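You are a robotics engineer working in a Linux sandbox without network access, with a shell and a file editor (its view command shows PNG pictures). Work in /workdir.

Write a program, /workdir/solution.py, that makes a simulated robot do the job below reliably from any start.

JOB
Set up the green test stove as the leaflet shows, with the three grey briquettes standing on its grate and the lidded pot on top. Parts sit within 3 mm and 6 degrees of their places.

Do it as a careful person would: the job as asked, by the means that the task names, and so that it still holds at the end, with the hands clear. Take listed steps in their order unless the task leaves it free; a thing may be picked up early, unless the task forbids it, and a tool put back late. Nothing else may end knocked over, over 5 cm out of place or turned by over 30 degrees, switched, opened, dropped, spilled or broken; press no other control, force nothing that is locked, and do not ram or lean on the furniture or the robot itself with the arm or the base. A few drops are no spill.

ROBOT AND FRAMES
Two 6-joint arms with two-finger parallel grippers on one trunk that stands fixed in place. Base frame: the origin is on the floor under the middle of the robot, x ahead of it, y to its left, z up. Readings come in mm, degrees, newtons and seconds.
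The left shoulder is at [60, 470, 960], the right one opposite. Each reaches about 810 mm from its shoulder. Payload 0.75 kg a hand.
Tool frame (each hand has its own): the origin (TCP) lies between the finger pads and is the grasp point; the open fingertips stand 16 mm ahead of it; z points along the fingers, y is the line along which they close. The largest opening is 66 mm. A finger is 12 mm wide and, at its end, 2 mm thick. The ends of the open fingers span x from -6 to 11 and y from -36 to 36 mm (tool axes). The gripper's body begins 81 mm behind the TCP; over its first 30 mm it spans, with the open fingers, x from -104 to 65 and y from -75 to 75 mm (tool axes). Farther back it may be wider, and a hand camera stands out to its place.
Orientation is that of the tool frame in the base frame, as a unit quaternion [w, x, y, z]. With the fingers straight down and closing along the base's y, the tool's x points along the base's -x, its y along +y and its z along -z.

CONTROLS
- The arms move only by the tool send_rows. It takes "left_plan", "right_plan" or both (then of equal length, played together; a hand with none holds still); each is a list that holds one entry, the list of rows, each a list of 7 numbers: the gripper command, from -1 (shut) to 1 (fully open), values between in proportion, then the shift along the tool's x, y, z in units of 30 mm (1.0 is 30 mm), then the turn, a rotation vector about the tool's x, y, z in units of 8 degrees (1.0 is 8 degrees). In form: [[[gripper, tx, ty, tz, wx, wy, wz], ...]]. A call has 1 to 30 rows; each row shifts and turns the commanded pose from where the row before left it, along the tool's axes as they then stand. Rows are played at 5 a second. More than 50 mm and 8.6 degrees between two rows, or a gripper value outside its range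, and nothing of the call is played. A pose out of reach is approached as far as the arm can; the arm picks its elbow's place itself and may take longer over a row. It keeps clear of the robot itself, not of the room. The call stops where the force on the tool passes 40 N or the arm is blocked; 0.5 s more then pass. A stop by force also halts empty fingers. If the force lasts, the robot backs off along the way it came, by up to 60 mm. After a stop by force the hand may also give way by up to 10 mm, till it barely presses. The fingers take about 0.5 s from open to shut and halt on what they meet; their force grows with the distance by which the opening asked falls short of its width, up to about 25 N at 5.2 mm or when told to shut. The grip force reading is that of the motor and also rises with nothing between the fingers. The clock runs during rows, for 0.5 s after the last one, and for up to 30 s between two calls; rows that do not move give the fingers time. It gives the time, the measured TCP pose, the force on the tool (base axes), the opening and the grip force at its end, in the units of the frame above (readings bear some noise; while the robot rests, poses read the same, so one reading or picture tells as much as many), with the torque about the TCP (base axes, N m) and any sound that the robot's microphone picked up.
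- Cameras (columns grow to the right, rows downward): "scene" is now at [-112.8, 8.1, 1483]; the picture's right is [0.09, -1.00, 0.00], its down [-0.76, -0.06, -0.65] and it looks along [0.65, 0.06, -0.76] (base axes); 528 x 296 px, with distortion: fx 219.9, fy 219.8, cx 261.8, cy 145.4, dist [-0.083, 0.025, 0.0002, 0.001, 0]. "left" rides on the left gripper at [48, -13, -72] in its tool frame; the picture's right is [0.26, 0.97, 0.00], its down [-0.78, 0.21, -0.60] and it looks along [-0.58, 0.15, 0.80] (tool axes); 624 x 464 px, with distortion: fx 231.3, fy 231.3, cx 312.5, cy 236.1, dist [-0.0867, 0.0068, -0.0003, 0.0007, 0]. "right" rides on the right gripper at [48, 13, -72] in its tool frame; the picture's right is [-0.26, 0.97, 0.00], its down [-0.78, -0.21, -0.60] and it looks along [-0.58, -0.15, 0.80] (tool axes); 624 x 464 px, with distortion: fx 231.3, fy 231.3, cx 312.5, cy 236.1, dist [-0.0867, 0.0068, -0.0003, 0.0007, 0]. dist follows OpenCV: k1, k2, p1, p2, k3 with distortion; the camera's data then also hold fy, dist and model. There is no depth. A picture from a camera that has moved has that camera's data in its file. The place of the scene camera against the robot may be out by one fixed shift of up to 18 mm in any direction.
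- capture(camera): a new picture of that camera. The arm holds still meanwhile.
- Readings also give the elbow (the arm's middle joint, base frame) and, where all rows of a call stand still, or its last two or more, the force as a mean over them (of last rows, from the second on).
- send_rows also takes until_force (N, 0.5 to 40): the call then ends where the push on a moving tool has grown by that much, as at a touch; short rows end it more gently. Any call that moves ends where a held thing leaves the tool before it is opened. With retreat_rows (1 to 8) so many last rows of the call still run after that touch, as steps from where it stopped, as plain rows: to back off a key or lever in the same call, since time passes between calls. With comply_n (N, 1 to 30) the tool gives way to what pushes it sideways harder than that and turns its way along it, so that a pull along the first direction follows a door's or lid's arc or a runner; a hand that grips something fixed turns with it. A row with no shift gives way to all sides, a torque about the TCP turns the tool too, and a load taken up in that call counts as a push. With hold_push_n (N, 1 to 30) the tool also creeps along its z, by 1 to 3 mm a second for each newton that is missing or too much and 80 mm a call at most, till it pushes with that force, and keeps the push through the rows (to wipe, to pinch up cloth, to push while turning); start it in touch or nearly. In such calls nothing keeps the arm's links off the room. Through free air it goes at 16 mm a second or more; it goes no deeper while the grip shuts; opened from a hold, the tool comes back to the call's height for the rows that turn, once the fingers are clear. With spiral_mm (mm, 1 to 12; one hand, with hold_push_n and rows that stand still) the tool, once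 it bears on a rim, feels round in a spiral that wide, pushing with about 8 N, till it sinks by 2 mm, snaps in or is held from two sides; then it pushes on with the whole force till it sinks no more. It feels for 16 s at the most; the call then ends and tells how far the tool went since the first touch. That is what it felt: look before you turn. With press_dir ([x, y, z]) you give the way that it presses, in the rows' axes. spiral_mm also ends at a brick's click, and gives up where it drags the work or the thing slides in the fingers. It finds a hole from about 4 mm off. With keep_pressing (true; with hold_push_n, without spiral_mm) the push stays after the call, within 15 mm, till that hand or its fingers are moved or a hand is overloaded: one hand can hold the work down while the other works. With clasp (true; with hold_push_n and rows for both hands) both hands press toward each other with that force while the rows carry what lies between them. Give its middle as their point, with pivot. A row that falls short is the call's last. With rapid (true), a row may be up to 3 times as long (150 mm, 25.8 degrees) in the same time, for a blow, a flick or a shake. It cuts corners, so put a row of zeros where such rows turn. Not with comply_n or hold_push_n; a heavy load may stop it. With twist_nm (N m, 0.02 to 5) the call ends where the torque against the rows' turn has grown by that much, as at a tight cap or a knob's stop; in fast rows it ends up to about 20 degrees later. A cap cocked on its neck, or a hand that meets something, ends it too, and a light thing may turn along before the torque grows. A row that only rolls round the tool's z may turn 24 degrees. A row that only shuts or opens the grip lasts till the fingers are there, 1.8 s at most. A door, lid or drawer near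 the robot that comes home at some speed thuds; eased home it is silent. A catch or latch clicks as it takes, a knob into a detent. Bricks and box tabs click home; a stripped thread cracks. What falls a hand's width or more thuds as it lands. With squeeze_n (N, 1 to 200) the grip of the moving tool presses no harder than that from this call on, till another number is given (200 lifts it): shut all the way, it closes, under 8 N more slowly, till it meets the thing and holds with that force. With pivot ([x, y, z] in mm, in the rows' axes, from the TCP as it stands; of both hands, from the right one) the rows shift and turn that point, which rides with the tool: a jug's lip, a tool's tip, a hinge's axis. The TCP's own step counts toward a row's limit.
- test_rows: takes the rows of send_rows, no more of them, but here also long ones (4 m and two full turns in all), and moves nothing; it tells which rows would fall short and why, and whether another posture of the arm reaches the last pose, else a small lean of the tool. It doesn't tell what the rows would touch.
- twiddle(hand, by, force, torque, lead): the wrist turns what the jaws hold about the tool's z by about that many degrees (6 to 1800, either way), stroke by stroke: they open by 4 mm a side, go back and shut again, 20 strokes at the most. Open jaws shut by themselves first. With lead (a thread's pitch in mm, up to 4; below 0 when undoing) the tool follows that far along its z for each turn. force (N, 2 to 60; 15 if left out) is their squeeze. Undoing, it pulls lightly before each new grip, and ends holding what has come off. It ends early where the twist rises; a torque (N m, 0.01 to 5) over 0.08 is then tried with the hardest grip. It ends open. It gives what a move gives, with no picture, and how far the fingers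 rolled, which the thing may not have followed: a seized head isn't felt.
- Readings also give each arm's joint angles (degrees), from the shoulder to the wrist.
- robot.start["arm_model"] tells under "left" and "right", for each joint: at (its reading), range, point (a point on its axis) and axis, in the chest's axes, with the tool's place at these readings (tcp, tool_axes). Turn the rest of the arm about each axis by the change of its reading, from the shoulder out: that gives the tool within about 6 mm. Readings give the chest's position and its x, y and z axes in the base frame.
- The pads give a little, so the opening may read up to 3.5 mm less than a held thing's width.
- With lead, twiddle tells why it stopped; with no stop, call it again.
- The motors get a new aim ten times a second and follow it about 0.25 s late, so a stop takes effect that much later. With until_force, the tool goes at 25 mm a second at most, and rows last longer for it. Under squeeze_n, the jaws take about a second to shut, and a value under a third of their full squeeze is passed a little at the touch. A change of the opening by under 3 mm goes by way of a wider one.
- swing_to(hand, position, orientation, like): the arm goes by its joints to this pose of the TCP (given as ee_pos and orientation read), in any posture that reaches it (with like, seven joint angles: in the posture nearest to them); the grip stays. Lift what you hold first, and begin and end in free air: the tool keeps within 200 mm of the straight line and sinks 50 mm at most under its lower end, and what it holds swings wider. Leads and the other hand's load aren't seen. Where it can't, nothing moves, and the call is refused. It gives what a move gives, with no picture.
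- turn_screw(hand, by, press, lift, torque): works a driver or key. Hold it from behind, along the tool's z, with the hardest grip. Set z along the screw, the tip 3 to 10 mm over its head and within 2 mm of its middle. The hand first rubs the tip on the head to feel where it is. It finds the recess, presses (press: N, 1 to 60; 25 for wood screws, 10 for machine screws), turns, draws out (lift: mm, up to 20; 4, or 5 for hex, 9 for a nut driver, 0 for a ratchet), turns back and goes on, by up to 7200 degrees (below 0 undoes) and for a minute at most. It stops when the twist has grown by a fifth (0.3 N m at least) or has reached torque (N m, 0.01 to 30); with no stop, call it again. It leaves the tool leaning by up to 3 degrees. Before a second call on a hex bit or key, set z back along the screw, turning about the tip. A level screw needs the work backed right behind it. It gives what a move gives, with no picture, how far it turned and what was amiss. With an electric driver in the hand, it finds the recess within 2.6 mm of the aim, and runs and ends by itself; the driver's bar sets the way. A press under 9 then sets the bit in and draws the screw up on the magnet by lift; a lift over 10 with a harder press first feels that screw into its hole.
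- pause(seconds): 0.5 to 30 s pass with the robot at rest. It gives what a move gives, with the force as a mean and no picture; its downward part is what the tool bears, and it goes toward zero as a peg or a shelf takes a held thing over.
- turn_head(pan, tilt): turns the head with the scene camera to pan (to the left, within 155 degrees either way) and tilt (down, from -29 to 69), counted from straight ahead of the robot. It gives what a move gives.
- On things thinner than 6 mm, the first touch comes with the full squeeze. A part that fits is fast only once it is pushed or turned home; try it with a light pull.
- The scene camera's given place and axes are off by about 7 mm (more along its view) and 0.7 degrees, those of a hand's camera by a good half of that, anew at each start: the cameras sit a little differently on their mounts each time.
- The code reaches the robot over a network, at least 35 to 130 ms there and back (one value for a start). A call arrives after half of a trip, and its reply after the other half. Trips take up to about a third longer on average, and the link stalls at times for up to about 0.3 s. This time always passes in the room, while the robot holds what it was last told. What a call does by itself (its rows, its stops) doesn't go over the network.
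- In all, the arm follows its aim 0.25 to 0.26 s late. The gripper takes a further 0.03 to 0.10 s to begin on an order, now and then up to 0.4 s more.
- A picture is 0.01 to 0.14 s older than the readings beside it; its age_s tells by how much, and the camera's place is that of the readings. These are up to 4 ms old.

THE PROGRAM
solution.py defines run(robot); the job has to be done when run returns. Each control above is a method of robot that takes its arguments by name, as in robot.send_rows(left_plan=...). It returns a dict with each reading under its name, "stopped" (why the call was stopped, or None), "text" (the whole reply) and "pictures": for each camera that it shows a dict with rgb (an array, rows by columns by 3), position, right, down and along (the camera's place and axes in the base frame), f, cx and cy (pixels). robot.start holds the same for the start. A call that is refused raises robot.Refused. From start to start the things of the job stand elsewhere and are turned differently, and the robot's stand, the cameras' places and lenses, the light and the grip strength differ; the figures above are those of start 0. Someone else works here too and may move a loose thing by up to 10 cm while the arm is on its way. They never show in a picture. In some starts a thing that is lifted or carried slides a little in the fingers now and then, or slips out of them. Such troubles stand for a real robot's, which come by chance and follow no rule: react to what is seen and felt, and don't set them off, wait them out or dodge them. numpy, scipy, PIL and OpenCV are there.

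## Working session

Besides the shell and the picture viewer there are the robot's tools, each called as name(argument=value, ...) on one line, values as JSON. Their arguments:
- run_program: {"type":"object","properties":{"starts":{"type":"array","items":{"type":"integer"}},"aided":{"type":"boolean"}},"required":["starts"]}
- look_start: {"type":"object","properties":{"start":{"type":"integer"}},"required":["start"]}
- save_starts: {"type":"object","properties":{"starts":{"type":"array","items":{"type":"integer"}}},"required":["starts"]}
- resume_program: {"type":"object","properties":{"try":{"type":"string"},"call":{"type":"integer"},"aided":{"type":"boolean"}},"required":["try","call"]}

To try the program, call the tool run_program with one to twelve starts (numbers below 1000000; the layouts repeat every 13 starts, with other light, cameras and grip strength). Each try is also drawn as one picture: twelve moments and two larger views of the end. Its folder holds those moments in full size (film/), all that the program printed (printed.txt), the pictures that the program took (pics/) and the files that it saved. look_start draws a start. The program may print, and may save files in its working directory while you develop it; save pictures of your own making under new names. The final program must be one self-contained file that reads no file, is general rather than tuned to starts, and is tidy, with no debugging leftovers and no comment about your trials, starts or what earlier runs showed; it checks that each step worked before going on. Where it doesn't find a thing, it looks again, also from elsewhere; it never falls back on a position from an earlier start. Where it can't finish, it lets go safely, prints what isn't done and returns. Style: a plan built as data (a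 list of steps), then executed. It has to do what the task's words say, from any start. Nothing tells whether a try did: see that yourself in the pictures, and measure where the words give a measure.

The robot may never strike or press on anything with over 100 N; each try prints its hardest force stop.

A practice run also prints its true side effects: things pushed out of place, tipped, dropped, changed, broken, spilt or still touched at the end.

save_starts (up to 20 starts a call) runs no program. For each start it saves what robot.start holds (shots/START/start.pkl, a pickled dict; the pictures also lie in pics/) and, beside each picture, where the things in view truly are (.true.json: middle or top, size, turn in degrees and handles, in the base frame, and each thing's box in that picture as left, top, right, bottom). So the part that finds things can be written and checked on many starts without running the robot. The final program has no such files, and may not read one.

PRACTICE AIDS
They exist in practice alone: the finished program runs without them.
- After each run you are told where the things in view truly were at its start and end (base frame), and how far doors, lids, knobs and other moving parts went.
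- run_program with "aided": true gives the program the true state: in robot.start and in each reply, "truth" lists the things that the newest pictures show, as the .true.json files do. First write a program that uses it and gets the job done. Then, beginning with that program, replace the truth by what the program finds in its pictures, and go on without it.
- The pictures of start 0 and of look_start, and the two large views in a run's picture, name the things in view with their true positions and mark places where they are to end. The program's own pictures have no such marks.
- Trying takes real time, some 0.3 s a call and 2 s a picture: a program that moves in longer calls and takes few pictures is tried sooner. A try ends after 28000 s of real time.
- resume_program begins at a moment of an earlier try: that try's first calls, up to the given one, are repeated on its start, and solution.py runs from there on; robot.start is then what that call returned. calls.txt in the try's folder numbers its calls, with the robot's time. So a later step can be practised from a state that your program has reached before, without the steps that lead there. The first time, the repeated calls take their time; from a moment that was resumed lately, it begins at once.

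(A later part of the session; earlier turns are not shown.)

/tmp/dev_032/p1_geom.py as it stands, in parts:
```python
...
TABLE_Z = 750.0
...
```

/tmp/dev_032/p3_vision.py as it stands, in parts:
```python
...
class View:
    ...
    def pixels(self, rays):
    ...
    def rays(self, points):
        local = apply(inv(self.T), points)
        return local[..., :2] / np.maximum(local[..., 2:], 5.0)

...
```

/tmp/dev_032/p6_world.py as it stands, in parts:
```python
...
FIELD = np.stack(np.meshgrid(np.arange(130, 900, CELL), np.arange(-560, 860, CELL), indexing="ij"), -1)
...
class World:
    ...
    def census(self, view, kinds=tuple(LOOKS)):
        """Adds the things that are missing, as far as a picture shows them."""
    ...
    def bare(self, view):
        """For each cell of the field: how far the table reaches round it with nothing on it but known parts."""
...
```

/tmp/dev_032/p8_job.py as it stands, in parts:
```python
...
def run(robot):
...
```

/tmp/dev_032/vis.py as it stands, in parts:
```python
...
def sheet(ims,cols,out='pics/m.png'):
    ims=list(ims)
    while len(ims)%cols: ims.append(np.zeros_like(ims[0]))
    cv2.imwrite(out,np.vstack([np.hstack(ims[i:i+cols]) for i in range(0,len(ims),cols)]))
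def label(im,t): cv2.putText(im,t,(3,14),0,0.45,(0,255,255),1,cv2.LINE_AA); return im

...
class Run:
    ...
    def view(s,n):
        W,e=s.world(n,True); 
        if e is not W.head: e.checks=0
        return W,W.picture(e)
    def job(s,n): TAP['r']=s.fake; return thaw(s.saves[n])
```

run_program(starts=[52,53,54,55,56,57,58,59,60,62,63,64], aided=true)

```text
start 52: the program ran to its end; ended at 975 s after 532 calls; force stops 0; side effects: none; picture: runs/032_start52/film.png
truly, at the start (base frame, mm): silver ash pan middle [356.0, -276.0, 764.0], turned -71.0 degrees; black grate middle [460.0, 277.0, 774.0], turned -84.0 degrees; grey test briquette middle [315.0, -77.0, 783.0], turned -48.0 degrees; grey test briquette middle [488.0, -237.0, 783.0], turned -95.0 degrees; grey test briquette middle [478.0, -309.0, 783.0], turned -4.0 degrees; clay fire ring middle [480.0, -114.0, 787.0], turned -103.0 degrees; black pot rest middle [350.0, 305.0, 770.0], turned -124.0 degrees; black pot rest middle [286.0, 317.0, 770.0], turned -10.0 degrees; black pot rest middle [313.0, 144.0, 770.0], turned 102.0 degrees; silver test pot middle [638.0, 344.0, 780.0], turned 84.0 degrees; silver pot lid middle [653.0, -114.0, 768.0], turned -86.0 degrees; green stove body middle [450.0, 100.0, 785.0], turned -45.0 degrees; pink serving spoon middle [647.0, 37.0, 757.0], turned 166.0 degrees
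truly, at the end (base frame, mm): silver ash pan middle [431.0, 83.0, 770.0], turned -45.0 degrees; black grate middle [451.0, 99.0, 824.0], turned 99.0 degrees; grey test briquette middle [443.0, 128.0, 839.0], turned -102.0 degrees; grey test briquette middle [430.0, 81.0, 839.0], turned -57.0 degrees; clay fire ring middle [450.0, 100.0, 849.0], turned -44.0 degrees; black pot rest middle [393.0, 114.0, 885.0], turned 166.0 degrees; black pot rest middle [467.0, 41.0, 885.0], turned 106.0 degrees; black pot rest middle [493.0, 144.0, 885.0], turned 44.0 degrees; silver test pot middle [450.0, 100.0, 935.0], turned -46.0 degrees; silver pot lid middle [451.0, 100.0, 976.0], turned -86.0 degrees; stove leaflet middle [424.0, 565.0, 883.0], turned -90.0 degrees
slide the ash pan into the door: the pan slipped out

start 53: the program ran to its end; ended at 662 s after 301 calls; force stops 2, the hardest at 40 N; side effects: st log on the floor; picture: runs/032_start53/film.png
truly, at the start (base frame, mm): silver ash pan middle [348.0, -209.0, 764.0], turned -10.0 degrees; black grate middle [461.0, 280.0, 774.0], turned -93.0 degrees; grey test briquette middle [468.0, -232.0, 783.0], turned -107.0 degrees; grey test briquette middle [322.0, -74.0, 783.0], turned 137.0 degrees; grey test briquette middle [480.0, -294.0, 783.0], turned -17.0 degrees; clay fire ring middle [476.0, -92.0, 787.0], turned -89.0 degrees; black pot rest middle [346.0, 279.0, 770.0], turned -142.0 degrees; black pot rest middle [286.0, 275.0, 770.0], turned -52.0 degrees; black pot rest middle [300.0, 163.0, 770.0], turned 26.0 degrees; silver test pot middle [622.0, 289.0, 780.0], turned 5.0 degrees; silver pot lid middle [627.0, -99.0, 768.0], turned -97.0 degrees; green stove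 body middle [450.0, 100.0, 785.0], turned -45.0 degrees; pink serving spoon middle [647.0, 37.0, 757.0], turned 166.0 degrees
truly, at the end (base frame, mm): silver ash pan middle [433.0, 83.0, 770.0], turned -45.0 degrees; black grate middle [450.0, 101.0, 824.0], turned 176.0 degrees; grey test briquette middle [430.0, 81.0, 839.0], turned 174.0 degrees; grey test briquette middle [479.0, 93.0, 839.0], turned -69.0 degrees; clay fire ring middle [476.0, -92.0, 787.0], turned -89.0 degrees; black pot rest middle [346.0, 279.0, 770.0], turned -142.0 degrees; black pot rest middle [286.0, 275.0, 770.0], turned -52.0 degrees; black pot rest middle [300.0, 163.0, 770.0], turned 26.0 degrees; silver test pot middle [622.0, 289.0, 780.0], turned 5.0 degrees; silver pot lid middle [627.0, -99.0, 768.0], turned -97.0 degrees; stove leaflet middle [424.0, 565.0, 883.0], turned -90.0 degrees
stand the third briquette on the grate: the briquette is not where it was
stand the third briquette on the grate: not found: briquette
stand the third briquette on the grate: not found: briquette
stand the third briquette on the grate: not found: briquette
stand the third briquette on the grate: not found: briquette
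stand the third briquette on the grate: not found: briquette
stand the third briquette on the grate: not found: briquette
stand the third briquette on the grate: not found: briquette
stand the third briquette on the grate: not found: briquette
stand the third briquette on the grate: not found: briquette
stand the third briquette on the grate: not found: briquette
stand the third briquette on the grate: not found: briquette
could not stand the third briquette on the grate
not done: stand the third briquette on the grate
not done: set the fire ring on the keys
not done: set the first pot rest in its notch
not done: set the second pot rest in its notch
not done: set the third pot rest in its notch
not done: set the pot on the rests
not done: put the lid on the pot

start 54: the program ran to its end; ended at 952 s after 539 calls; force stops 0; side effects: none; picture: runs/032_start54/film.png
truly, at the start (base frame, mm): silver ash pan middle [382.0, -223.0, 764.0], turned -91.0 degrees; black grate middle [469.0, 274.0, 774.0], turned -88.0 degrees; grey test briquette middle [433.0, -295.0, 783.0], turned 79.0 degrees; grey test briquette middle [323.0, -111.0, 783.0], turned -13.0 degrees; grey test briquette middle [493.0, -200.0, 783.0], turned -90.0 degrees; clay fire ring middle [432.0, -94.0, 787.0], turned -94.0 degrees; black pot rest middle [300.0, -13.0, 770.0], turned 59.0 degrees; black pot rest middle [333.0, 304.0, 770.0], turned 13.0 degrees; black pot rest middle [284.0, 375.0, 770.0], turned -139.0 degrees; silver test pot middle [630.0, 292.0, 780.0], turned -78.0 degrees; silver pot lid middle [614.0, -127.0, 768.0], turned -137.0 degrees; green stove body middle [450.0, 100.0, 785.0], turned -45.0 degrees; pink serving spoon middle [647.0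, 37.0, 757.0], turned 166.0 degrees
truly, at the end (base frame, mm): silver ash pan middle [433.0, 81.0, 770.0], turned -45.0 degrees; grey test briquette middle [431.0, 78.0, 839.0], turned 17.0 degrees; clay fire ring middle [450.0, 100.0, 849.0], turned -44.0 degrees; black pot rest middle [391.0, 114.0, 885.0], turned -14.0 degrees; black pot rest middle [467.0, 42.0, 885.0], turned 105.0 degrees; silver test pot middle [449.0, 98.0, 935.0], turned 135.0 degrees; silver pot lid middle [450.0, 99.0, 976.0], turned -18.0 degrees; stove leaflet middle [424.0, 565.0, 883.0], turned -90.0 degrees
stand the third briquette on the grate: the briquette is not where it was

start 55: the program ran to its end; ended at 1024 s after 550 calls; force stops 0; side effects: none; picture: runs/032_start55/film.png
truly, at the start (base frame, mm): silver ash pan middle [280.0, -233.0, 764.0], turned 8.0 degrees; black grate middle [387.0, 275.0, 774.0], turned -96.0 degrees; grey test briquette middle [363.0, -231.0, 783.0], turned 91.0 degrees; grey test briquette middle [441.0, -189.0, 783.0], turned -95.0 degrees; grey test briquette middle [465.0, -260.0, 783.0], turned 40.0 degrees; clay fire ring middle [420.0, -90.0, 787.0], turned -90.0 degrees; black pot rest middle [257.0, 37.0, 770.0], turned -177.0 degrees; black pot rest middle [280.0, 286.0, 770.0], turned -85.0 degrees; black pot rest middle [281.0, -61.0, 770.0], turned -1.0 degrees; silver test pot middle [566.0, 283.0, 780.0], turned 2.0 degrees; silver pot lid middle [600.0, -97.0, 768.0], turned 174.0 degrees; green stove body middle [400.0, 100.0, 785.0], turned -45.0 degrees; pink serving spoon middle [597.0, 37.0, 757.0], turned 166.0 degrees; charcoal briquette middle [752.0, -506.0, 872.0], turned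 85.0 degrees; charcoal briquette middle [794.0, -495.0, 872.0], turned 85.0 degrees; charcoal briquette middle [816.0, -475.0, 901.0], turned 85.0 degrees
truly, at the end (base frame, mm): silver ash pan middle [383.0, 85.0, 770.0], turned -45.0 degrees; grey test briquette middle [381.0, 83.0, 839.0], turned 167.0 degrees; clay fire ring middle [402.0, 102.0, 849.0], turned -45.0 degrees; black pot rest middle [445.0, 144.0, 885.0], turned -135.0 degrees; black pot rest middle [345.0, 117.0, 885.0], turned -17.0 degrees; black pot rest middle [419.0, 45.0, 885.0], turned 105.0 degrees; silver test pot middle [405.0, 103.0, 935.0], turned -45.0 degrees; silver pot lid middle [406.0, 104.0, 976.0], turned -128.0 degrees; stove leaflet middle [374.0, 565.0, 883.0], turned -90.0 degrees

start 56: the program ran to its end; ended at 1334 s after 788 calls; force stops 32, the hardest at 40 N; side effects: none; picture: runs/032_start56/film.png
truly, at the start (base frame, mm): silver ash pan middle [384.0, -299.0, 764.0], turned 178.0 degrees; black grate middle [533.0, 225.0, 774.0], turned -94.0 degrees; grey test briquette middle [472.0, -263.0, 783.0], turned -77.0 degrees; grey test briquette middle [575.0, -261.0, 783.0], turned -83.0 degrees; grey test briquette middle [539.0, -326.0, 783.0], turned -106.0 degrees; clay fire ring middle [533.0, -157.0, 787.0], turned 88.0 degrees; black pot rest middle [352.0, 7.0, 770.0], turned 97.0 degrees; black pot rest middle [359.0, 170.0, 770.0], turned -53.0 degrees; black pot rest middle [418.0, 193.0, 770.0], turned 55.0 degrees; silver test pot middle [741.0, 145.0, 780.0], turned -39.0 degrees; silver pot lid middle [688.0, -268.0, 768.0], turned -173.0 degrees; green stove body middle [500.0, 50.0, 785.0], turned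 -45.0 degrees; pink serving spoon middle [697.0, -13.0, 757.0], turned 166.0 degrees
truly, at the end (base frame, mm): silver ash pan middle [483.0, 32.0, 770.0], turned -45.0 degrees; black grate middle [501.0, 49.0, 824.0], turned -173.0 degrees; grey test briquette middle [480.0, 31.0, 839.0], turned -133.0 degrees; grey test briquette middle [488.0, 71.0, 839.0], turned -132.0 degrees; clay fire ring middle [500.0, 50.0, 849.0], turned 76.0 degrees; black pot rest middle [542.0, 94.0, 885.0], turned 45.0 degrees; black pot rest middle [442.0, 64.0, 885.0], turned -14.0 degrees; black pot rest middle [516.0, -9.0, 885.0], turned -76.0 degrees; silver test pot middle [502.0, 51.0, 935.0], turned -42.0 degrees; silver pot lid middle [502.0, 52.0, 976.0], turned -168.0 degrees; stove leaflet middle [474.0, 515.0, 883.0], turned -90.0 degrees
set the fire ring on the keys: the ring does not go in
set the fire ring on the keys: the right arm stopped in row 5 (right hand): the force on the tool passed its limit at 40 N (the readings are from after the stop); the commanded pose is now the measured one
set the fire ring on the keys: the right arm stopped in row 5 (right hand): the force on the tool passed its limit at 40 N (the readings are from after the stop); the commanded pose is now the measured one
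set the fire ring on the keys: the right arm stopped in row 3 (right hand): the force on the tool passed its limit at 40 N (the readings are from after the stop); the commanded pose is now the measured one
set the fire ring on the keys: the right arm stopped in row 4 (right hand): the force on the tool passed its limit at 40 N (the readings are from after the stop); the commanded pose is now the measured one
set the fire ring on the keys: the ring slipped out
set the second pot rest in its notch: the rest is not where it was
set the pot on the rests: the left arm stopped in row 4 (left hand): the force on the tool passed its limit at 40 N (the readings are from after the stop); the commanded pose is now the measured one

start 57: the program ran to its end; ended at 940 s after 518 calls; force stops 1, the hardest at 40 N; side effects: none; picture: runs/032_start57/film.png
truly, at the start (base frame, mm): silver ash pan middle [359.0, -182.0, 764.0], turned -16.0 degrees; black grate middle [459.0, 281.0, 774.0], turned -94.0 degrees; grey test briquette middle [395.0, -52.0, 783.0], turned -147.0 degrees; grey test briquette middle [381.0, -308.0, 783.0], turned -38.0 degrees; grey test briquette middle [501.0, -243.0, 783.0], turned -130.0 degrees; clay fire ring middle [501.0, -96.0, 787.0], turned -89.0 degrees; black pot rest middle [366.0, 283.0, 770.0], turned 34.0 degrees; black pot rest middle [288.0, 269.0, 770.0], turned -139.0 degrees; black pot rest middle [305.0, 93.0, 770.0], turned -175.0 degrees; silver test pot middle [611.0, 291.0, 780.0], turned -93.0 degrees; silver pot lid middle [634.0, -250.0, 768.0], turned -87.0 degrees; green stove body middle [450.0, 100.0, 785.0], turned -45.0 degrees; pink serving spoon middle [647.0, 37.0, 757.0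], turned 166.0 degrees
truly, at the end (base frame, mm): silver ash pan middle [431.0, 84.0, 770.0], turned -45.0 degrees; black grate middle [450.0, 99.0, 824.0], turned -180.0 degrees; grey test briquette middle [429.0, 81.0, 839.0], turned -97.0 degrees; clay fire ring middle [451.0, 99.0, 849.0], turned -44.0 degrees; black pot rest middle [467.0, 41.0, 885.0], turned -74.0 degrees; black pot rest middle [393.0, 114.0, 885.0], turned -14.0 degrees; black pot rest middle [492.0, 141.0, 885.0], turned -134.0 degrees; silver test pot middle [451.0, 101.0, 935.0], turned 135.0 degrees; silver pot lid middle [451.0, 101.0, 976.0], turned 5.0 degrees; stove leaflet middle [424.0, 565.0, 883.0], turned -90.0 degrees

start 58: the program ran to its end; ended at 1012 s after 554 calls; force stops 0; side effects: none; picture: runs/032_start58/film.png
truly, at the start (base frame, mm): silver ash pan middle [286.0, -118.0, 764.0], turned 13.0 degrees; black grate middle [418.0, 322.0, 774.0], turned -96.0 degrees; grey test briquette middle [335.0, -237.0, 783.0], turned 113.0 degrees; grey test briquette middle [439.0, -153.0, 783.0], turned -101.0 degrees; grey test briquette middle [422.0, -210.0, 783.0], turned 168.0 degrees; clay fire ring middle [420.0, -40.0, 787.0], turned -90.0 degrees; black pot rest middle [265.0, 285.0, 770.0], turned -164.0 degrees; black pot rest middle [241.0, 198.0, 770.0], turned -34.0 degrees; black pot rest middle [254.0, 110.0, 770.0], turned -58.0 degrees; silver test pot middle [590.0, 296.0, 780.0], turned -89.0 degrees; silver pot lid middle [581.0, -67.0, 768.0], turned -97.0 degrees; green stove body middle [400.0, 150.0, 785.0], turned -45.0 degrees; pink serving spoon middle [597.0, 87.0, 757.0], turned 166.0 degrees
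truly, at the end (base frame, mm): silver ash pan middle [381.0, 133.0, 770.0], turned -45.0 degrees; grey test briquette middle [379.0, 131.0, 839.0], turned -142.0 degrees; clay fire ring middle [400.0, 150.0, 849.0], turned -44.0 degrees; black pot rest middle [417.0, 91.0, 885.0], turned -75.0 degrees; black pot rest middle [342.0, 164.0, 885.0], turned 166.0 degrees; silver test pot middle [400.0, 149.0, 935.0], turned -45.0 degrees; silver pot lid middle [400.0, 147.0, 976.0], turned -65.0 degrees; stove leaflet middle [399.0, 613.0, 883.0], turned -89.0 degrees

start 59: the program ran to its end; ended at 1006 s after 533 calls; force stops 0; side effects: none; picture: runs/032_start59/film.png
truly, at the start (base frame, mm): silver ash pan middle [342.0, -214.0, 764.0], turned -8.0 degrees; black grate middle [481.0, 282.0, 774.0], turned -86.0 degrees; grey test briquette middle [430.0, -217.0, 783.0], turned 13.0 degrees; grey test briquette middle [362.0, -47.0, 783.0], turned 25.0 degrees; grey test briquette middle [510.0, -292.0, 783.0], turned 115.0 degrees; clay fire ring middle [470.0, -90.0, 787.0], turned -90.0 degrees; black pot rest middle [309.0, 291.0, 770.0], turned 1.0 degrees; black pot rest middle [382.0, 263.0, 770.0], turned 166.0 degrees; black pot rest middle [290.0, 188.0, 770.0], turned 79.0 degrees; silver test pot middle [686.0, 189.0, 780.0], turned -96.0 degrees; silver pot lid middle [632.0, -233.0, 768.0], turned -1.0 degrees; green stove body middle [450.0, 100.0, 785.0], turned -45.0 degrees; pink serving spoon middle [647.0, 37.0, 757.0], turned 166.0 degrees
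truly, at the end (base frame, mm): silver ash pan middle [432.0, 82.0, 770.0], turned -45.0 degrees; grey test briquette middle [443.0, 128.0, 839.0], turned 8.0 degrees; grey test briquette middle [479.0, 93.0, 839.0], turned 120.0 degrees; grey test briquette middle [430.0, 80.0, 839.0], turned 45.0 degrees; clay fire ring middle [450.0, 100.0, 849.0], turned -44.0 degrees; black pot rest middle [309.0, 291.0, 770.0], turned 1.0 degrees; black pot rest middle [284.0, 506.0, 766.0], turned 58.0 degrees; black pot rest middle [491.0, 142.0, 885.0], turned 46.0 degrees; silver test pot middle [686.0, 189.0, 780.0], turned -96.0 degrees; silver pot lid middle [632.0, -233.0, 768.0], turned -1.0 degrees; stove leaflet middle [424.0, 565.0, 883.0], turned -90.0 degrees
set the second pot rest in its notch: the rest slipped out
set the second pot rest in its notch: the rest is not where it was
set the second pot rest in its notch: the rest does not go in
set the fire ring on the keys: not found: ring
set the fire ring on the keys: not found: ring
set the fire ring on the keys: not found: ring
set the fire ring on the keys: not found: ring
set the fire ring on the keys: not found: ring
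set the fire ring on the keys: not found: ring
set the fire ring on the keys: not found: ring
set the fire ring on the keys: not found: ring
set the fire ring on the keys: not found: ring
set the fire ring on the keys: not found: ring
could not set the fire ring on the keys
not done: set the fire ring on the keys
not done: set the second pot rest in its notch
not done: set the third pot rest in its notch
not done: set the pot on the rests
not done: put the lid on the pot

start 60: the program ran to its end; ended at 1493 s after 831 calls; force stops 18, the hardest at 40 N; side effects: none; picture: runs/032_start60/film.png
truly, at the start (base frame, mm): silver ash pan middle [391.0, -185.0, 764.0], turned -68.0 degrees; black grate middle [551.0, 325.0, 774.0], turned -100.0 degrees; grey test briquette middle [343.0, -73.0, 783.0], turned -93.0 degrees; grey test briquette middle [413.0, -45.0, 783.0], turned 172.0 degrees; grey test briquette middle [521.0, -171.0, 783.0], turned 77.0 degrees; clay fire ring middle [516.0, -43.0, 787.0], turned -93.0 degrees; black pot rest middle [356.0, 50.0, 770.0], turned -16.0 degrees; black pot rest middle [344.0, 165.0, 770.0], turned 14.0 degrees; black pot rest middle [395.0, 287.0, 770.0], turned -165.0 degrees; silver test pot middle [738.0, 248.0, 780.0], turned 173.0 degrees; silver pot lid middle [660.0, -93.0, 768.0], turned -91.0 degrees; green stove body middle [500.0, 150.0, 785.0], turned -45.0 degrees; pink serving spoon middle [697.0, 87.0, 757.0], turned 166.0 degrees
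truly, at the end (base frame, mm): silver ash pan middle [481.0, 132.0, 770.0], turned -45.0 degrees; grey test briquette middle [480.0, 131.0, 839.0], turned 148.0 degrees; clay fire ring middle [501.0, 150.0, 849.0], turned -44.0 degrees; black pot rest middle [442.0, 164.0, 885.0], turned 164.0 degrees; black pot rest middle [518.0, 92.0, 885.0], turned 105.0 degrees; silver test pot middle [500.0, 149.0, 935.0], turned -45.0 degrees; silver pot lid middle [498.0, 148.0, 976.0], turned -135.0 degrees; stove leaflet middle [487.0, 612.0, 883.0], turned -90.0 degrees
slide the ash pan into the door: the pan is not where it was
set the fire ring on the keys: the left arm stopped in row 4 (left hand): the force on the tool passed its limit at 40 N (the readings are from after the stop); the commanded pose is now the measured one
set the fire ring on the keys: the left arm stopped in row 4 (left hand): the force on the tool passed its limit at 40 N (the readings are from after the stop); the commanded pose is now the measured one
set the fire ring on the keys: the left arm stopped in row 4 (left hand): the force on the tool passed its limit at 40 N (the readings are from after the stop); the commanded pose is now the measured one
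set the fire ring on the keys: the left arm stopped in row 4 (left hand): the force on the tool passed its limit at 40 N (the readings are from after the stop); the commanded pose is now the measured one
set the fire ring on the keys: the ring is not where it was
set the pot on the rests: the stove is not where it was
set the pot on the rests: the stove is not where it was
set the pot on the rests: the pot does not go in

start 62: the program ran to its end; ended at 942 s after 515 calls; force stops 0; side effects: none; picture: runs/032_start62/film.png
truly, at the start (base frame, mm): silver ash pan middle [349.0, -223.0, 764.0], turned -177.0 degrees; black grate middle [456.0, 271.0, 774.0], turned -84.0 degrees; grey test briquette middle [456.0, -257.0, 783.0], turned 153.0 degrees; grey test briquette middle [526.0, -309.0, 783.0], turned -148.0 degrees; grey test briquette middle [365.0, -86.0, 783.0], turned -60.0 degrees; clay fire ring middle [477.0, -131.0, 787.0], turned -93.0 degrees; black pot rest middle [306.0, 293.0, 770.0], turned 19.0 degrees; black pot rest middle [300.0, 187.0, 770.0], turned -100.0 degrees; black pot rest middle [352.0, 287.0, 770.0], turned 94.0 degrees; silver test pot middle [697.0, 191.0, 780.0], turned -86.0 degrees; silver pot lid middle [647.0, -158.0, 768.0], turned -85.0 degrees; green stove body middle [450.0, 100.0, 785.0], turned -45.0 degrees; pink serving spoon middle [647.0, 37.0, 757.0], turned 166.0 degrees
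truly, at the end (base frame, mm): silver ash pan middle [432.0, 82.0, 770.0], turned -45.0 degrees; black grate middle [451.0, 101.0, 824.0], turned -168.0 degrees; grey test briquette middle [429.0, 79.0, 839.0], turned 144.0 degrees; clay fire ring middle [450.0, 100.0, 849.0], turned -44.0 degrees; black pot rest middle [466.0, 42.0, 885.0], turned -75.0 degrees; black pot rest middle [391.0, 115.0, 885.0], turned -15.0 degrees; silver test pot middle [450.0, 100.0, 935.0], turned -45.0 degrees; silver pot lid middle [449.0, 99.0, 976.0], turned -23.0 degrees; stove leaflet middle [437.0, 560.0, 883.0], turned -88.0 degrees

start 63: the program ran to its end; ended at 568 s after 245 calls; force stops 0; side effects: st pan on the floor; picture: runs/032_start63/film.png
truly, at the start (base frame, mm): silver ash pan middle [303.0, -267.0, 764.0], turned 4.0 degrees; black grate middle [391.0, 222.0, 774.0], turned -90.0 degrees; grey test briquette middle [458.0, -261.0, 783.0], turned 104.0 degrees; grey test briquette middle [470.0, -340.0, 783.0], turned -136.0 degrees; grey test briquette middle [387.0, -332.0, 783.0], turned 173.0 degrees; clay fire ring middle [423.0, -149.0, 787.0], turned -90.0 degrees; black pot rest middle [287.0, 217.0, 770.0], turned 18.0 degrees; black pot rest middle [258.0, 142.0, 770.0], turned -92.0 degrees; black pot rest middle [246.0, 76.0, 770.0], turned -82.0 degrees; silver test pot middle [660.0, 148.0, 780.0], turned -6.0 degrees; silver pot lid middle [595.0, -146.0, 768.0], turned -99.0 degrees; green stove body middle [400.0, 50.0, 785.0], turned -45.0 degrees; pink serving spoon middle [597.0, -12.0, 757.0], turned 166.0 degrees
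truly, at the end (base frame, mm): black grate middle [391.0, 222.0, 774.0], turned -90.0 degrees; grey test briquette middle [458.0, -261.0, 783.0], turned 104.0 degrees; grey test briquette middle [470.0, -340.0, 783.0], turned -136.0 degrees; grey test briquette middle [387.0, -332.0, 783.0], turned 173.0 degrees; clay fire ring middle [471.0, -104.0, 787.0], turned -90.0 degrees; black pot rest middle [287.0, 217.0, 770.0], turned 18.0 degrees; black pot rest middle [258.0, 142.0, 770.0], turned -92.0 degrees; black pot rest middle [246.0, 76.0, 770.0], turned -82.0 degrees; silver test pot middle [660.0, 148.0, 780.0], turned -6.0 degrees; silver pot lid middle [595.0, -146.0, 768.0], turned -99.0 degrees; stove leaflet middle [370.0, 514.0, 883.0], turned -89.0 degrees
slide the ash pan into the door: the ring is not where it was
slide the ash pan into the door: the pan does not go in
slide the ash pan into the door: not found: pan
slide the ash pan into the door: not found: pan
slide the ash pan into the door: not found: pan
slide the ash pan into the door: not found: pan
slide the ash pan into the door: not found: pan
slide the ash pan into the door: not found: pan
slide the ash pan into the door: not found: pan
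slide the ash pan into the door: not found: pan
could not slide the ash pan into the door
not done: slide the ash pan into the door
not done: lay the grate in its recess
not done: stand the first briquette on the grate
not done: stand the second briquette on the grate
not done: stand the third briquette on the grate
not done: set the fire ring on the keys
not done: set the first pot rest in its notch
not done: set the second pot rest in its notch
not done: set the third pot rest in its notch
not done: set the pot on the rests
not done: put the lid on the pot

start 64: the program ran to its end; ended at 1090 s after 594 calls; force stops 0; side effects: none; picture: runs/032_start64/film.png
truly, at the start (base frame, mm): silver ash pan middle [381.0, -100.0, 764.0], turned -176.0 degrees; black grate middle [531.0, 277.0, 774.0], turned -78.0 degrees; grey test briquette middle [398.0, -263.0, 783.0], turned -115.0 degrees; grey test briquette middle [499.0, -230.0, 783.0], turned -28.0 degrees; grey test briquette middle [473.0, -290.0, 783.0], turned 15.0 degrees; clay fire ring middle [520.0, -90.0, 787.0], turned -90.0 degrees; black pot rest middle [397.0, 272.0, 770.0], turned 58.0 degrees; black pot rest middle [357.0, 196.0, 770.0], turned 8.0 degrees; black pot rest middle [337.0, 243.0, 770.0], turned -16.0 degrees; silver test pot middle [690.0, 201.0, 780.0], turned -87.0 degrees; silver pot lid middle [665.0, -182.0, 768.0], turned -87.0 degrees; green stove body middle [500.0, 100.0, 785.0], turned -45.0 degrees; pink serving spoon middle [697.0, 37.0, 757.0], turned 166.0 degrees
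truly, at the end (base frame, mm): silver ash pan middle [482.0, 83.0, 770.0], turned -45.0 degrees; grey test briquette middle [481.0, 83.0, 839.0], turned -76.0 degrees; clay fire ring middle [500.0, 100.0, 849.0], turned -44.0 degrees; black pot rest middle [517.0, 41.0, 885.0], turned -75.0 degrees; black pot rest middle [441.0, 115.0, 885.0], turned -15.0 degrees; silver test pot middle [501.0, 101.0, 935.0], turned -46.0 degrees; silver pot lid middle [503.0, 101.0, 976.0], turned 46.0 degrees; stove leaflet middle [474.0, 565.0, 883.0], turned -90.0 degrees
```

```bash
cd /workdir
awk '$1>=190 && $1<=262' runs/032_start53/diag.txt | grep -v "weight" | cut -c1-175 | head -40
```

```text
 191  385   jaws 44 -> 44.5
 193  387   look right st88 li94 po72 br91
 193  387 PUT briquette [ 1.2 -0.1  0.1] true [ 1.2 -0.5  0. ] tilt 0 fwd/left bel [ 0.7 -0.9] true [ 0.1 -1.2]
 193  387 STEP stand the second briquette on the grate
 193  387 PICK briquette [ 466.8 -230.   749.9] right pitch 40 w 35 cost 4.6 to goal
 197  398   jaws 54 -> 54.3
 198  398   look right st87 ri88 li77 br90
 200  400   look right st75 ri84 li79 br92
 207  410   jaws 0 -> 33.9
 208  410   look right ri73 li71 br96 re96 br4!
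 210  414   look right ri87 li77 BR92 | slid [ 0. -0. -0.  0.  0.  0.] tilt 0.2 true 0
 212  421   look right st81 ri100 li86 po91 gr78 BR94 br79 re71 | slid [ 0.  0.  0. -0.  0.  0.] tilt 0.1 true 0 off [-2.3 -0.7 81.1]
 214  423   look right st89 ri92 li84 po65 gr77 BR80 br71 re72 | slid [-0.  0.  0. -0.  0. -0.] tilt 0.2 true 0 off [-1.4 -0.3 46.5]
 216  426   look right st91 ri94 li83 gr88 BR85 br77 re68 | slid [-0. -0.  0. -0.  0. -0.] tilt 0.1 true 0 off [-1.1 -0.1 15.6]
 221  434     aim [-0. -0.  2.] at [-0.1 -0.4  2. ] q [47. 62.]
 222  436     aim [-0.  -0.  -2.5] at [-0.4  0.  -1.2] q [47. 62.]
 223  436   look right st89 ri88 li91 po100 gr86 BR79 br79 re67 | slid [-0. -0.  0. -0.  0. -0.] tilt 0.0 true 0 off [-1.4  0.2 -0.5]
 223  436   insert briquette True [-1.4  0.2 -0.5]
 225  439   look right st88 ri94 li89 gr87 BR84 br85 re89 re67 | slid [-0. -0.  0. -0.  0. -0.] tilt 0.2 true 0 off [-1. -0. 13.]
 230  446     aim [ 0.7 -0.1  2. ] at [0.8 0.1 4.1] q [47. 62.]
 231  448     aim [ 0.7 -0.1 -2.5] at [ 0.6 -0.1 -1.2] q [47. 63.]
 232  448   look right st91 ri94 li90 po100 gr88 BR79 br71 re61 | slid [-0. -0.  0. -0.  0. -0.] tilt 0.2 true 0 off [-0.2  0.1 -0.4]
 232  448   insert briquette True [-0.2  0.1 -0.4]
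 234  451   jaws 45 -> 44.8
 236  453   look right st85 ri97 li87 po76 gr80 br76 br90 re73
 236  453 PUT briquette [ 1.1 -0.   0.1] true [ 1.2 -0.5  0. ] tilt 0 fwd/left bel [-1.  -0.4] true [-1.   0.7]
 236  453 STEP stand the third briquette on the grate
 236  453 PICK briquette [ 523.3 -318.   767.7] right pitch 50 w 35 cost 9.9 to [310.   0. 750.]
 239  465   jaws 54 -> 53.8
 240  465   look right li86 br11!
 240  465 FORGET briquette [ 523.3 -318.   767.7] 0.11 194
 240  465 TROUBLE the briquette is not where it was
 240  465   again
 245  478   look scene st84 le82 ri77 pa63 li91 po89 gr43! br71 br81 re91 re91 re92
 247  482   look scene st80 le82 ri86 pa71 li89 po90 gr42! br71 br78 re91 re88 re93
 249  486   look scene st80 le79 ri79 pa68 li96 po90 gr43! br62 br73 re87 re93 re90
 251  489   look scene st85 le79 ri87 pa71 li94 po93 gr77 br68 br78 re89 re84 re91
 254  499   jaws 66 -> 65.8
 255  499   look right ri88
 259  514   jaws 66 -> 66.1
```

```bash
cd /workdir && awk '$1>=12 && $1<=175' runs/032_start63/diag.txt | grep -v "weight\|jaws" | cut -c1-165 | grep -v "aim \[" | head -60
```

```text
  12   55   sure stove -44
  12   55   look right st86 ri92 pa83 li97 br82 br88 br88
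  12   55 STEP slide the ash pan into the door
  13   62 PICK pan [ 298.8 -273.6  749.9] right pitch 15 w 13 cost 6.8 to goal
  15   66   sure ring 150
  15   66   look right st84 ri85 po84 re88 re82
  19   75 TRUTH clay fire ring [471.0, -104.0, 787.0] -90.0 tilt 0
  19   75   look right st81 ri12! pa68 li75 br80 br89 br89 re85
  21   78   look right st76 ri4! pa78 li66 br100 br83 br90 re67
  26   84   look right st68 pa88 br69 br88 br80
  28   88   look right st72 ri6! PA65 li86 br78 br86 br93 | slid [-0.5 -0.  -0.3 -0.2 -0.3 -0.1] tilt 0.5 true 0
  30   94   look right ri8! PA64 br87 re69 | slid [-0.5 -0.  -0.3 -0.2 -0.3 -0.1] tilt 0.1 true 1 off [   7.  -130.3   80.4]
  30   94 FORGET ring [ 417.7 -155.7  750.3] 0.08 155
  30   94 TROUBLE the ring is not where it was
  30   94   again
  35  106   look scene st83 le85 li66 po82 gr97 br100 br97 br91 re93 re91 re87
  35  106   found ri(465,-110,89) missing ()
  38  117   look right PA73 li86 br78 re69 ri85 | slid [ 0. -0.  0.  0.  0.  0.] tilt 0.4 true 1 off [   6.6 -132.9   79.9]
  40  120   look right st83 PA76 li100 br76 ri87 | slid [ 0. -0. -0.  0. -0.  0.] tilt 0.1 true 0 off [   6.6 -131.7   35.2]
  42  122   look right st84 PA73 li84 br89 ri58 | slid [ 0. -0. -0.  0. -0.  0.] tilt 0.2 true 0 off [   6.6 -128.     5.1]
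  56  147 TRUTH green stove body [402.0, 53.0, 785.0] -45.0 tilt 0
  56  147   look right st74 PA24! po65 re72 re89 re92 ri82 | slid [ 0.  -0.   0.   0.1  0.   0. ] tilt 0.6 true 0 off [-0.7 -2.3  1. ]
  56  147   insert pan True [-0.7 -2.3  1. ]
  58  153   look right st78 PA85 li84 br90 | slid [-2.7 -1.5  1.  -0.4 -1.5 -0. ] tilt 1.6 true 1 off [   8.2 -125.8    3.2]
  72  178   look right st72 PA52 po96 re70 re92 re91 ri76 | slid [-2.7 -1.5  1.  -0.4 -1.5 -0. ] tilt 0.8 true 1 off [ 0.8 -1.2  0.9]
  72  178   insert pan True [ 0.8 -1.2  0.9]
  76  183   sure pot 174
  76  183   look right st83 pa68 po85 re83 re88 re85 ri92
  76  183 PUT pan [4.4 0.3 0.6] true [6.4 1.  1. ] tilt 0 fwd/left bel [-4.4  0.2] true [-6.4  0.6]
  76  183   again
  76  183 REGAIN pan [378.3  26.2 755.4]
  81  202   sure ring 30
  81  202   look left st81 pa97 li91 po72 gr95 br80 br72 ri95
  81  202 PICK pan [377.7  26.3 755.5] right pitch 15 w 13 cost 6.9 to goal
  88  222   look right st83 pa70 po86 re69 re97 re84 ri88
  92  226   look right st86 pa67 po89 re81 re86 re85 ri88
  94  230   look right st81 pa61 po83 re88 re90 re86 ri95
  99  236   look right st86 pa47 po82 re72 re92 re89 ri85
 101  243   look right PA77 li88 br85 re74 ri78 | slid [ 0.1 -0.8  0.1  0.4  0.4  0.5] tilt 0.5 true 1
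 103  246   look right PA73 li83 br78 re70 ri77 | slid [ 0.1 -0.8  0.1  0.4  0.4  0.5] tilt 0.1 true 1 off [   6.1 -131.    79.5]
 105  248   look right st75 PA80 li86 br84 ri83 | slid [ 0.1 -0.8  0.1  0.4  0.4  0.5] tilt 0.3 true 1 off [   6.7 -132.1   33.2]
 107  251   look right st83 PA83 li81 br93 ri65 | slid [ 0.1 -0.8  0.1  0.5  0.4  0.5] tilt 0.1 true 1 off [   6.5 -127.6    4. ]
 121  274 TRUTH green stove body [404.0, 56.0, 785.0] -45.0 tilt 0
 121  274   look right st71 PA35! po68 re73 re85 re90 ri89 | slid [ 0.1 -0.8  0.1  0.4  0.4  0.5] tilt 0.7 true 0 off [-2.2 -2.   1.1]
 121  274   insert pan True [-2.2 -2.   1.1]
 124  282   look right st64 PA80 li74 br93 ri89 | slid [-0.1 -1.2 -0.5  0.6 -0.3  0.9] tilt 0.6 true 0 off [   8.  -127.3    6.3]
 135  303   look right st67 PA27! po81 re75 re85 re91 ri75 | slid [ 0.  0. -0. -0.  0. -0.] tilt 1.1 true 1 off [-2.8 -1.9  1.3]
 135  303   insert pan True [-2.8 -1.9  1.3]
 138  310   look right st70 PA79 li80 br90 ri67 | slid [-0.3 -1.2 -0.7  0.6 -0.4  0.8] tilt 0.7 true 0 off [  10.3 -125.4    3.7]
 142  317   insert pan False [   8.9 -114.    -1.4]
 144  319   look right st70 PA56 li82 br75 ri69 | slid [ 0.  0.  0. -0.  0. -0.] tilt 0.6 true 0 off [   7.7 -127.6    1.1]
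 150  329   insert pan False [  14.5 -108.1   -1.4]
 153  334   look right st73 PA74 li82 br91 ri86 | slid [-0.7 -1.6 -1.3  0.8 -1.3  1.1] tilt 1.6 true 1 off [  10.8 -125.7    8.9]
 166  357 TRUTH green stove body [406.0, 58.0, 786.0] -46.0 tilt 0
 166  357   look right st70 PA33! po94 re74 re94 re94 ri79 | slid [ 0.  0.  0. -0.  0. -0.] tilt 2.4 true 2 off [-3.2 -3.7  2.8]
 166  357   insert pan False [-3.2 -3.7  2.8]
 167  363 TROUBLE the pan does not go in
 167  363   again
 168  365 REGAIN stove [401.6  48.9 750.2]
 172  374   look scene st69 le85 li93 po82 gr97 br97 br93 br97 re90 re91 re87 ri81
```

```bash
cd /workdir && grep -n "TRUTH\|FORGET\|found\|STOPPED\|PICK\|SOUND" runs/032_start53/diag.txt | cut -c1-150 | head -24; echo; awk '$1>=168 && $1<=215' runs/032_start63/diag.txt | grep -v "weight" | cut -c1-165 | head -22
```

```text
3:   7   18   found st(445,108,-45) le(420,575,0) ri(473,-85,90) pa(345,-203,-10) li(626,-91,-0) po(619,301,8) gr(455,290,0) br(317,-69,0) br(462,-226
10:  19   75 PICK briquette [320.  -69.8 749.9] right pitch 10 w 35 cost 0.4 to [270.  20. 750.]
27:  54  135 TRUTH grey test briquette [312.0, 219.0, 18.0] -7.0 tilt 90
29:  54  135 FORGET briquette [269.3  20.9 750. ] 0.19 255
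32:  58  146 TRUTH grey test briquette [906.0, 147.0, 18.0] 173.0 tilt 90
35:  60  150   found br(522,-317,151,lying) missing ()
36:  60  150 PICK pan [ 348.3 -206.3  750. ] right pitch 20 w 13 cost 2.7 to goal
57:  95  213 STOPPED stopped in row 5 (right hand): the force on the tool passed its limit at 40 [101, 60]
70: 109  241 STOPPED stopped in row 4 (right hand): the force on the tool passed its limit at 40 [101, 58]
78: 115  247 PICK grate [458.  283.9 750.1] left pitch 20 w 12 cost 2.4 to goal
100: 147  308 PICK briquette [ 478.8 -291.9  749.9] right pitch 50 w 35 cost 7.5 to goal
102: 154  329 TRUTH charcoal briquette [844.0, -495.0, 872.0] 85.0 tilt 0
130: 193  387 PICK briquette [ 466.8 -230.   749.9] right pitch 40 w 35 cost 4.6 to goal
154: 236  453 PICK briquette [ 523.3 -318.   767.7] right pitch 50 w 35 cost 9.9 to [310.   0. 750.]
157: 240  465 FORGET briquette [ 523.3 -318.   767.7] 0.11 194
169: 266  537 TRUTH charcoal briquette [866.0, -475.0, 901.0] 85.0 tilt 0
173: 272  562 TROUBLE not found: briquette
185: 299  652 TROUBLE not found: briquette
187: 300  656 TROUBLE not found: briquette
189: 300  656 TROUBLE not found: briquette
191: 300  656 TROUBLE not found: briquette
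193: 300  656 TROUBLE not found: briquette
195: 300  656 TROUBLE not found: briquette
197: 300  656 TROUBLE not found: briquette

 168  365 REGAIN stove [401.6  48.9 750.2]
 172  374   look scene st69 le85 li93 po82 gr97 br97 br93 br97 re90 re91 re87 ri81
 174  382   look left st81 le98 li99 gr65 re82 ri91
 177  396 TRUTH charcoal briquette [794.0, -544.0, 872.0] 85.0 tilt 0
 177  396 TRUTH charcoal briquette [817.0, -525.0, 901.0] 85.0 tilt 0
 177  396 TRUTH charcoal briquette [837.0, -524.0, 872.0] 85.0 tilt 0
 177  396   look right PA53 | slid [ 0.  0.  0. -0.  0. -0.] tilt 0.5 true 0 off [-1.4  1.6 87. ]
 179  399   look right PA48 | slid [ 0.  0.  0. -0.  0. -0.] tilt 0.2 true 1 off [-0.8 -1.1 47. ]
 181  401   look right PA51 | slid [ 0.  0.  0. -0.  0. -0.] tilt 0.3 true 1 off [-0.9 -1.7 15.4]
 184  406     aim [-0.  0.  2.] at [-0.5 -0.3  1.8] q [41. 86.]
 185  408     aim [-0.   0.  -2.5] at [ 0.  -0.3 -0.7] q [42. 86.]
 186  408   look right PA45 | slid [ 0.  0.  0. -0.  0. -0.] tilt 0.1 true 0 off [-0.2 -0.3 -1. ]
 186  408   insert table True [-0.2 -0.3 -1. ]
 188  411   jaws 24 -> 24.2
 190  413 TRUTH silver ash pan [603.0, -405.0, 14.0] 79.0 tilt 0
 190  413   look right pa14!
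 190  413 FORGET pan [ 649.7 -444.8  750. ] 0.14 200
 190  413 PUT pan [0.3 0.  0.2] 
 190  413   again
 193  421   look scene st79 le85 li90 po81 gr95 br94 br100 br91 re90 re91 re90 ri80
 195  424   look scene st86 le85 li91 po82 gr97 br97 br93 br97 re86 re94 re87 ri80
 197  426   look scene st80 le82 li94 po84 gr97 br100 br97 br84 re85 re89 re87 ri88
```

```bash
cd /workdir && sed -n 10,35p runs/032_start53/diag.txt | grep -v weight | cut -c1-165; cat > dev/b1.py <<'E'
# b1.py run... : the bare map over the first scene picture
exec(open('dev/vis.py').read())
ims=[]
for name in sys.argv[1:]:
    name,_,k=name.partition(':'); R=Run(name); n=[n for n,s in sorted(R.snaps.items()) if s[1]=='scene'][int(k or 0)]; W,v=R.view(n); W.census(v); bare=W.bare(v) if 'fresh' in os.environ else R.job(max(R.saves)).bare
    im=cv2.resize(v.rgb[:,:,::-1].astype(np.uint8),None,fx=2,fy=2,interpolation=cv2.INTER_CUBIC)
    uv=v.pixels(v.rays(np.dstack([FIELD,np.full(FIELD.shape[:2],TABLE_Z)])))*2+.5
    for lo,col in ((0,(255,255,255)),(25,(0,255,255)),(55,(0,255,0))):
        m=(bare>lo).astype(np.uint8); e=(m>0)&(cv2.erode(m,np.ones((3,3)))==0)
        for p in uv[e]: cv2.circle(im,tuple(int(x) for x in p),0,col,-1)
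    ims.append(label(im[100:480,250:900].copy(),name))
sheet(ims,2)
E
OMP_NUM_THREADS=1 python3 dev/b1.py 032_start53 032_start63
```

```text
  19   75 PICK briquette [320.  -69.8 749.9] right pitch 10 w 35 cost 0.4 to [270.  20. 750.]
  25   99   jaws 54 -> 54.0
  26   99   look right st88 ri87 pa89 br88 br83 br65
  28  102   sure ring 31
  28  102   look right st89 ri84 pa82 br89 br79
  34  111   jaws 0 -> 33.9
  35  111   look right st81 ri70 pa86 br95 br92
  37  114   look right st87 ri88 pa84 BR93 br76 br79 | slid [-0. -0. -0.  0. -0.  0.] tilt 0.2 true 0
  39  117   look right st82 ri80 pa62 li88 gr90 BR89 | slid [-0. -0.  0.  0. -0.  0.] tilt 0.1 true 0 off [-1.3  1.4 86.1]
  41  120   look right st94 ri92 pa75 gr93 BR90 | slid [-0. -0.  0.  0. -0.  0.] tilt 0.2 true 0 off [ 1.4  2.1 47.3]
  43  122   look right st94 ri91 po71 gr91 BR94 | slid [-0. -0. -0.  0. -0.  0.] tilt 0.1 true 0 off [ 1.4  1.4 17.4]
  48  129     aim [-0.  0.  2.] at [-0.3 -0.1  2.8] q [40. 78.]
  49  130     aim [-0.  -0.  -2.5] at [-1.4 -0.  -0.4] q [41. 78.]
  50  130   look right st86 ri88 po84 gr90 BR96 | slid [-0.  -0.  -0.   0.1 -0.   0. ] tilt 0.2 true 0 off [-0.7  0.9  0.1]
  50  130   insert table True [-0.7  0.9  0.1]
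  52  133   jaws 45 -> 44.8
  54  135 TRUTH grey test briquette [312.0, 219.0, 18.0] -7.0 tilt 90
  54  135   look right st88 ri84 pa65 gr90 br19! re95 re86
  54  135 FORGET briquette [269.3  20.9 750. ] 0.19 255
  54  135 PUT briquette [1.1 0.  0. ] 
  54  135   again
  58  146 TRUTH grey test briquette [906.0, 147.0, 18.0] 173.0 tilt 90
  58  146   look scene st80 le82 ri73 pa91 li89 po91 gr97 br100 br91 re91 re91 re91
  60  150   look scene st84 le82 ri81 pa90 li87 po88 gr98 br91 br100 re91 re87 re91
  60  150   found br(522,-317,151,lying) missing ()
```

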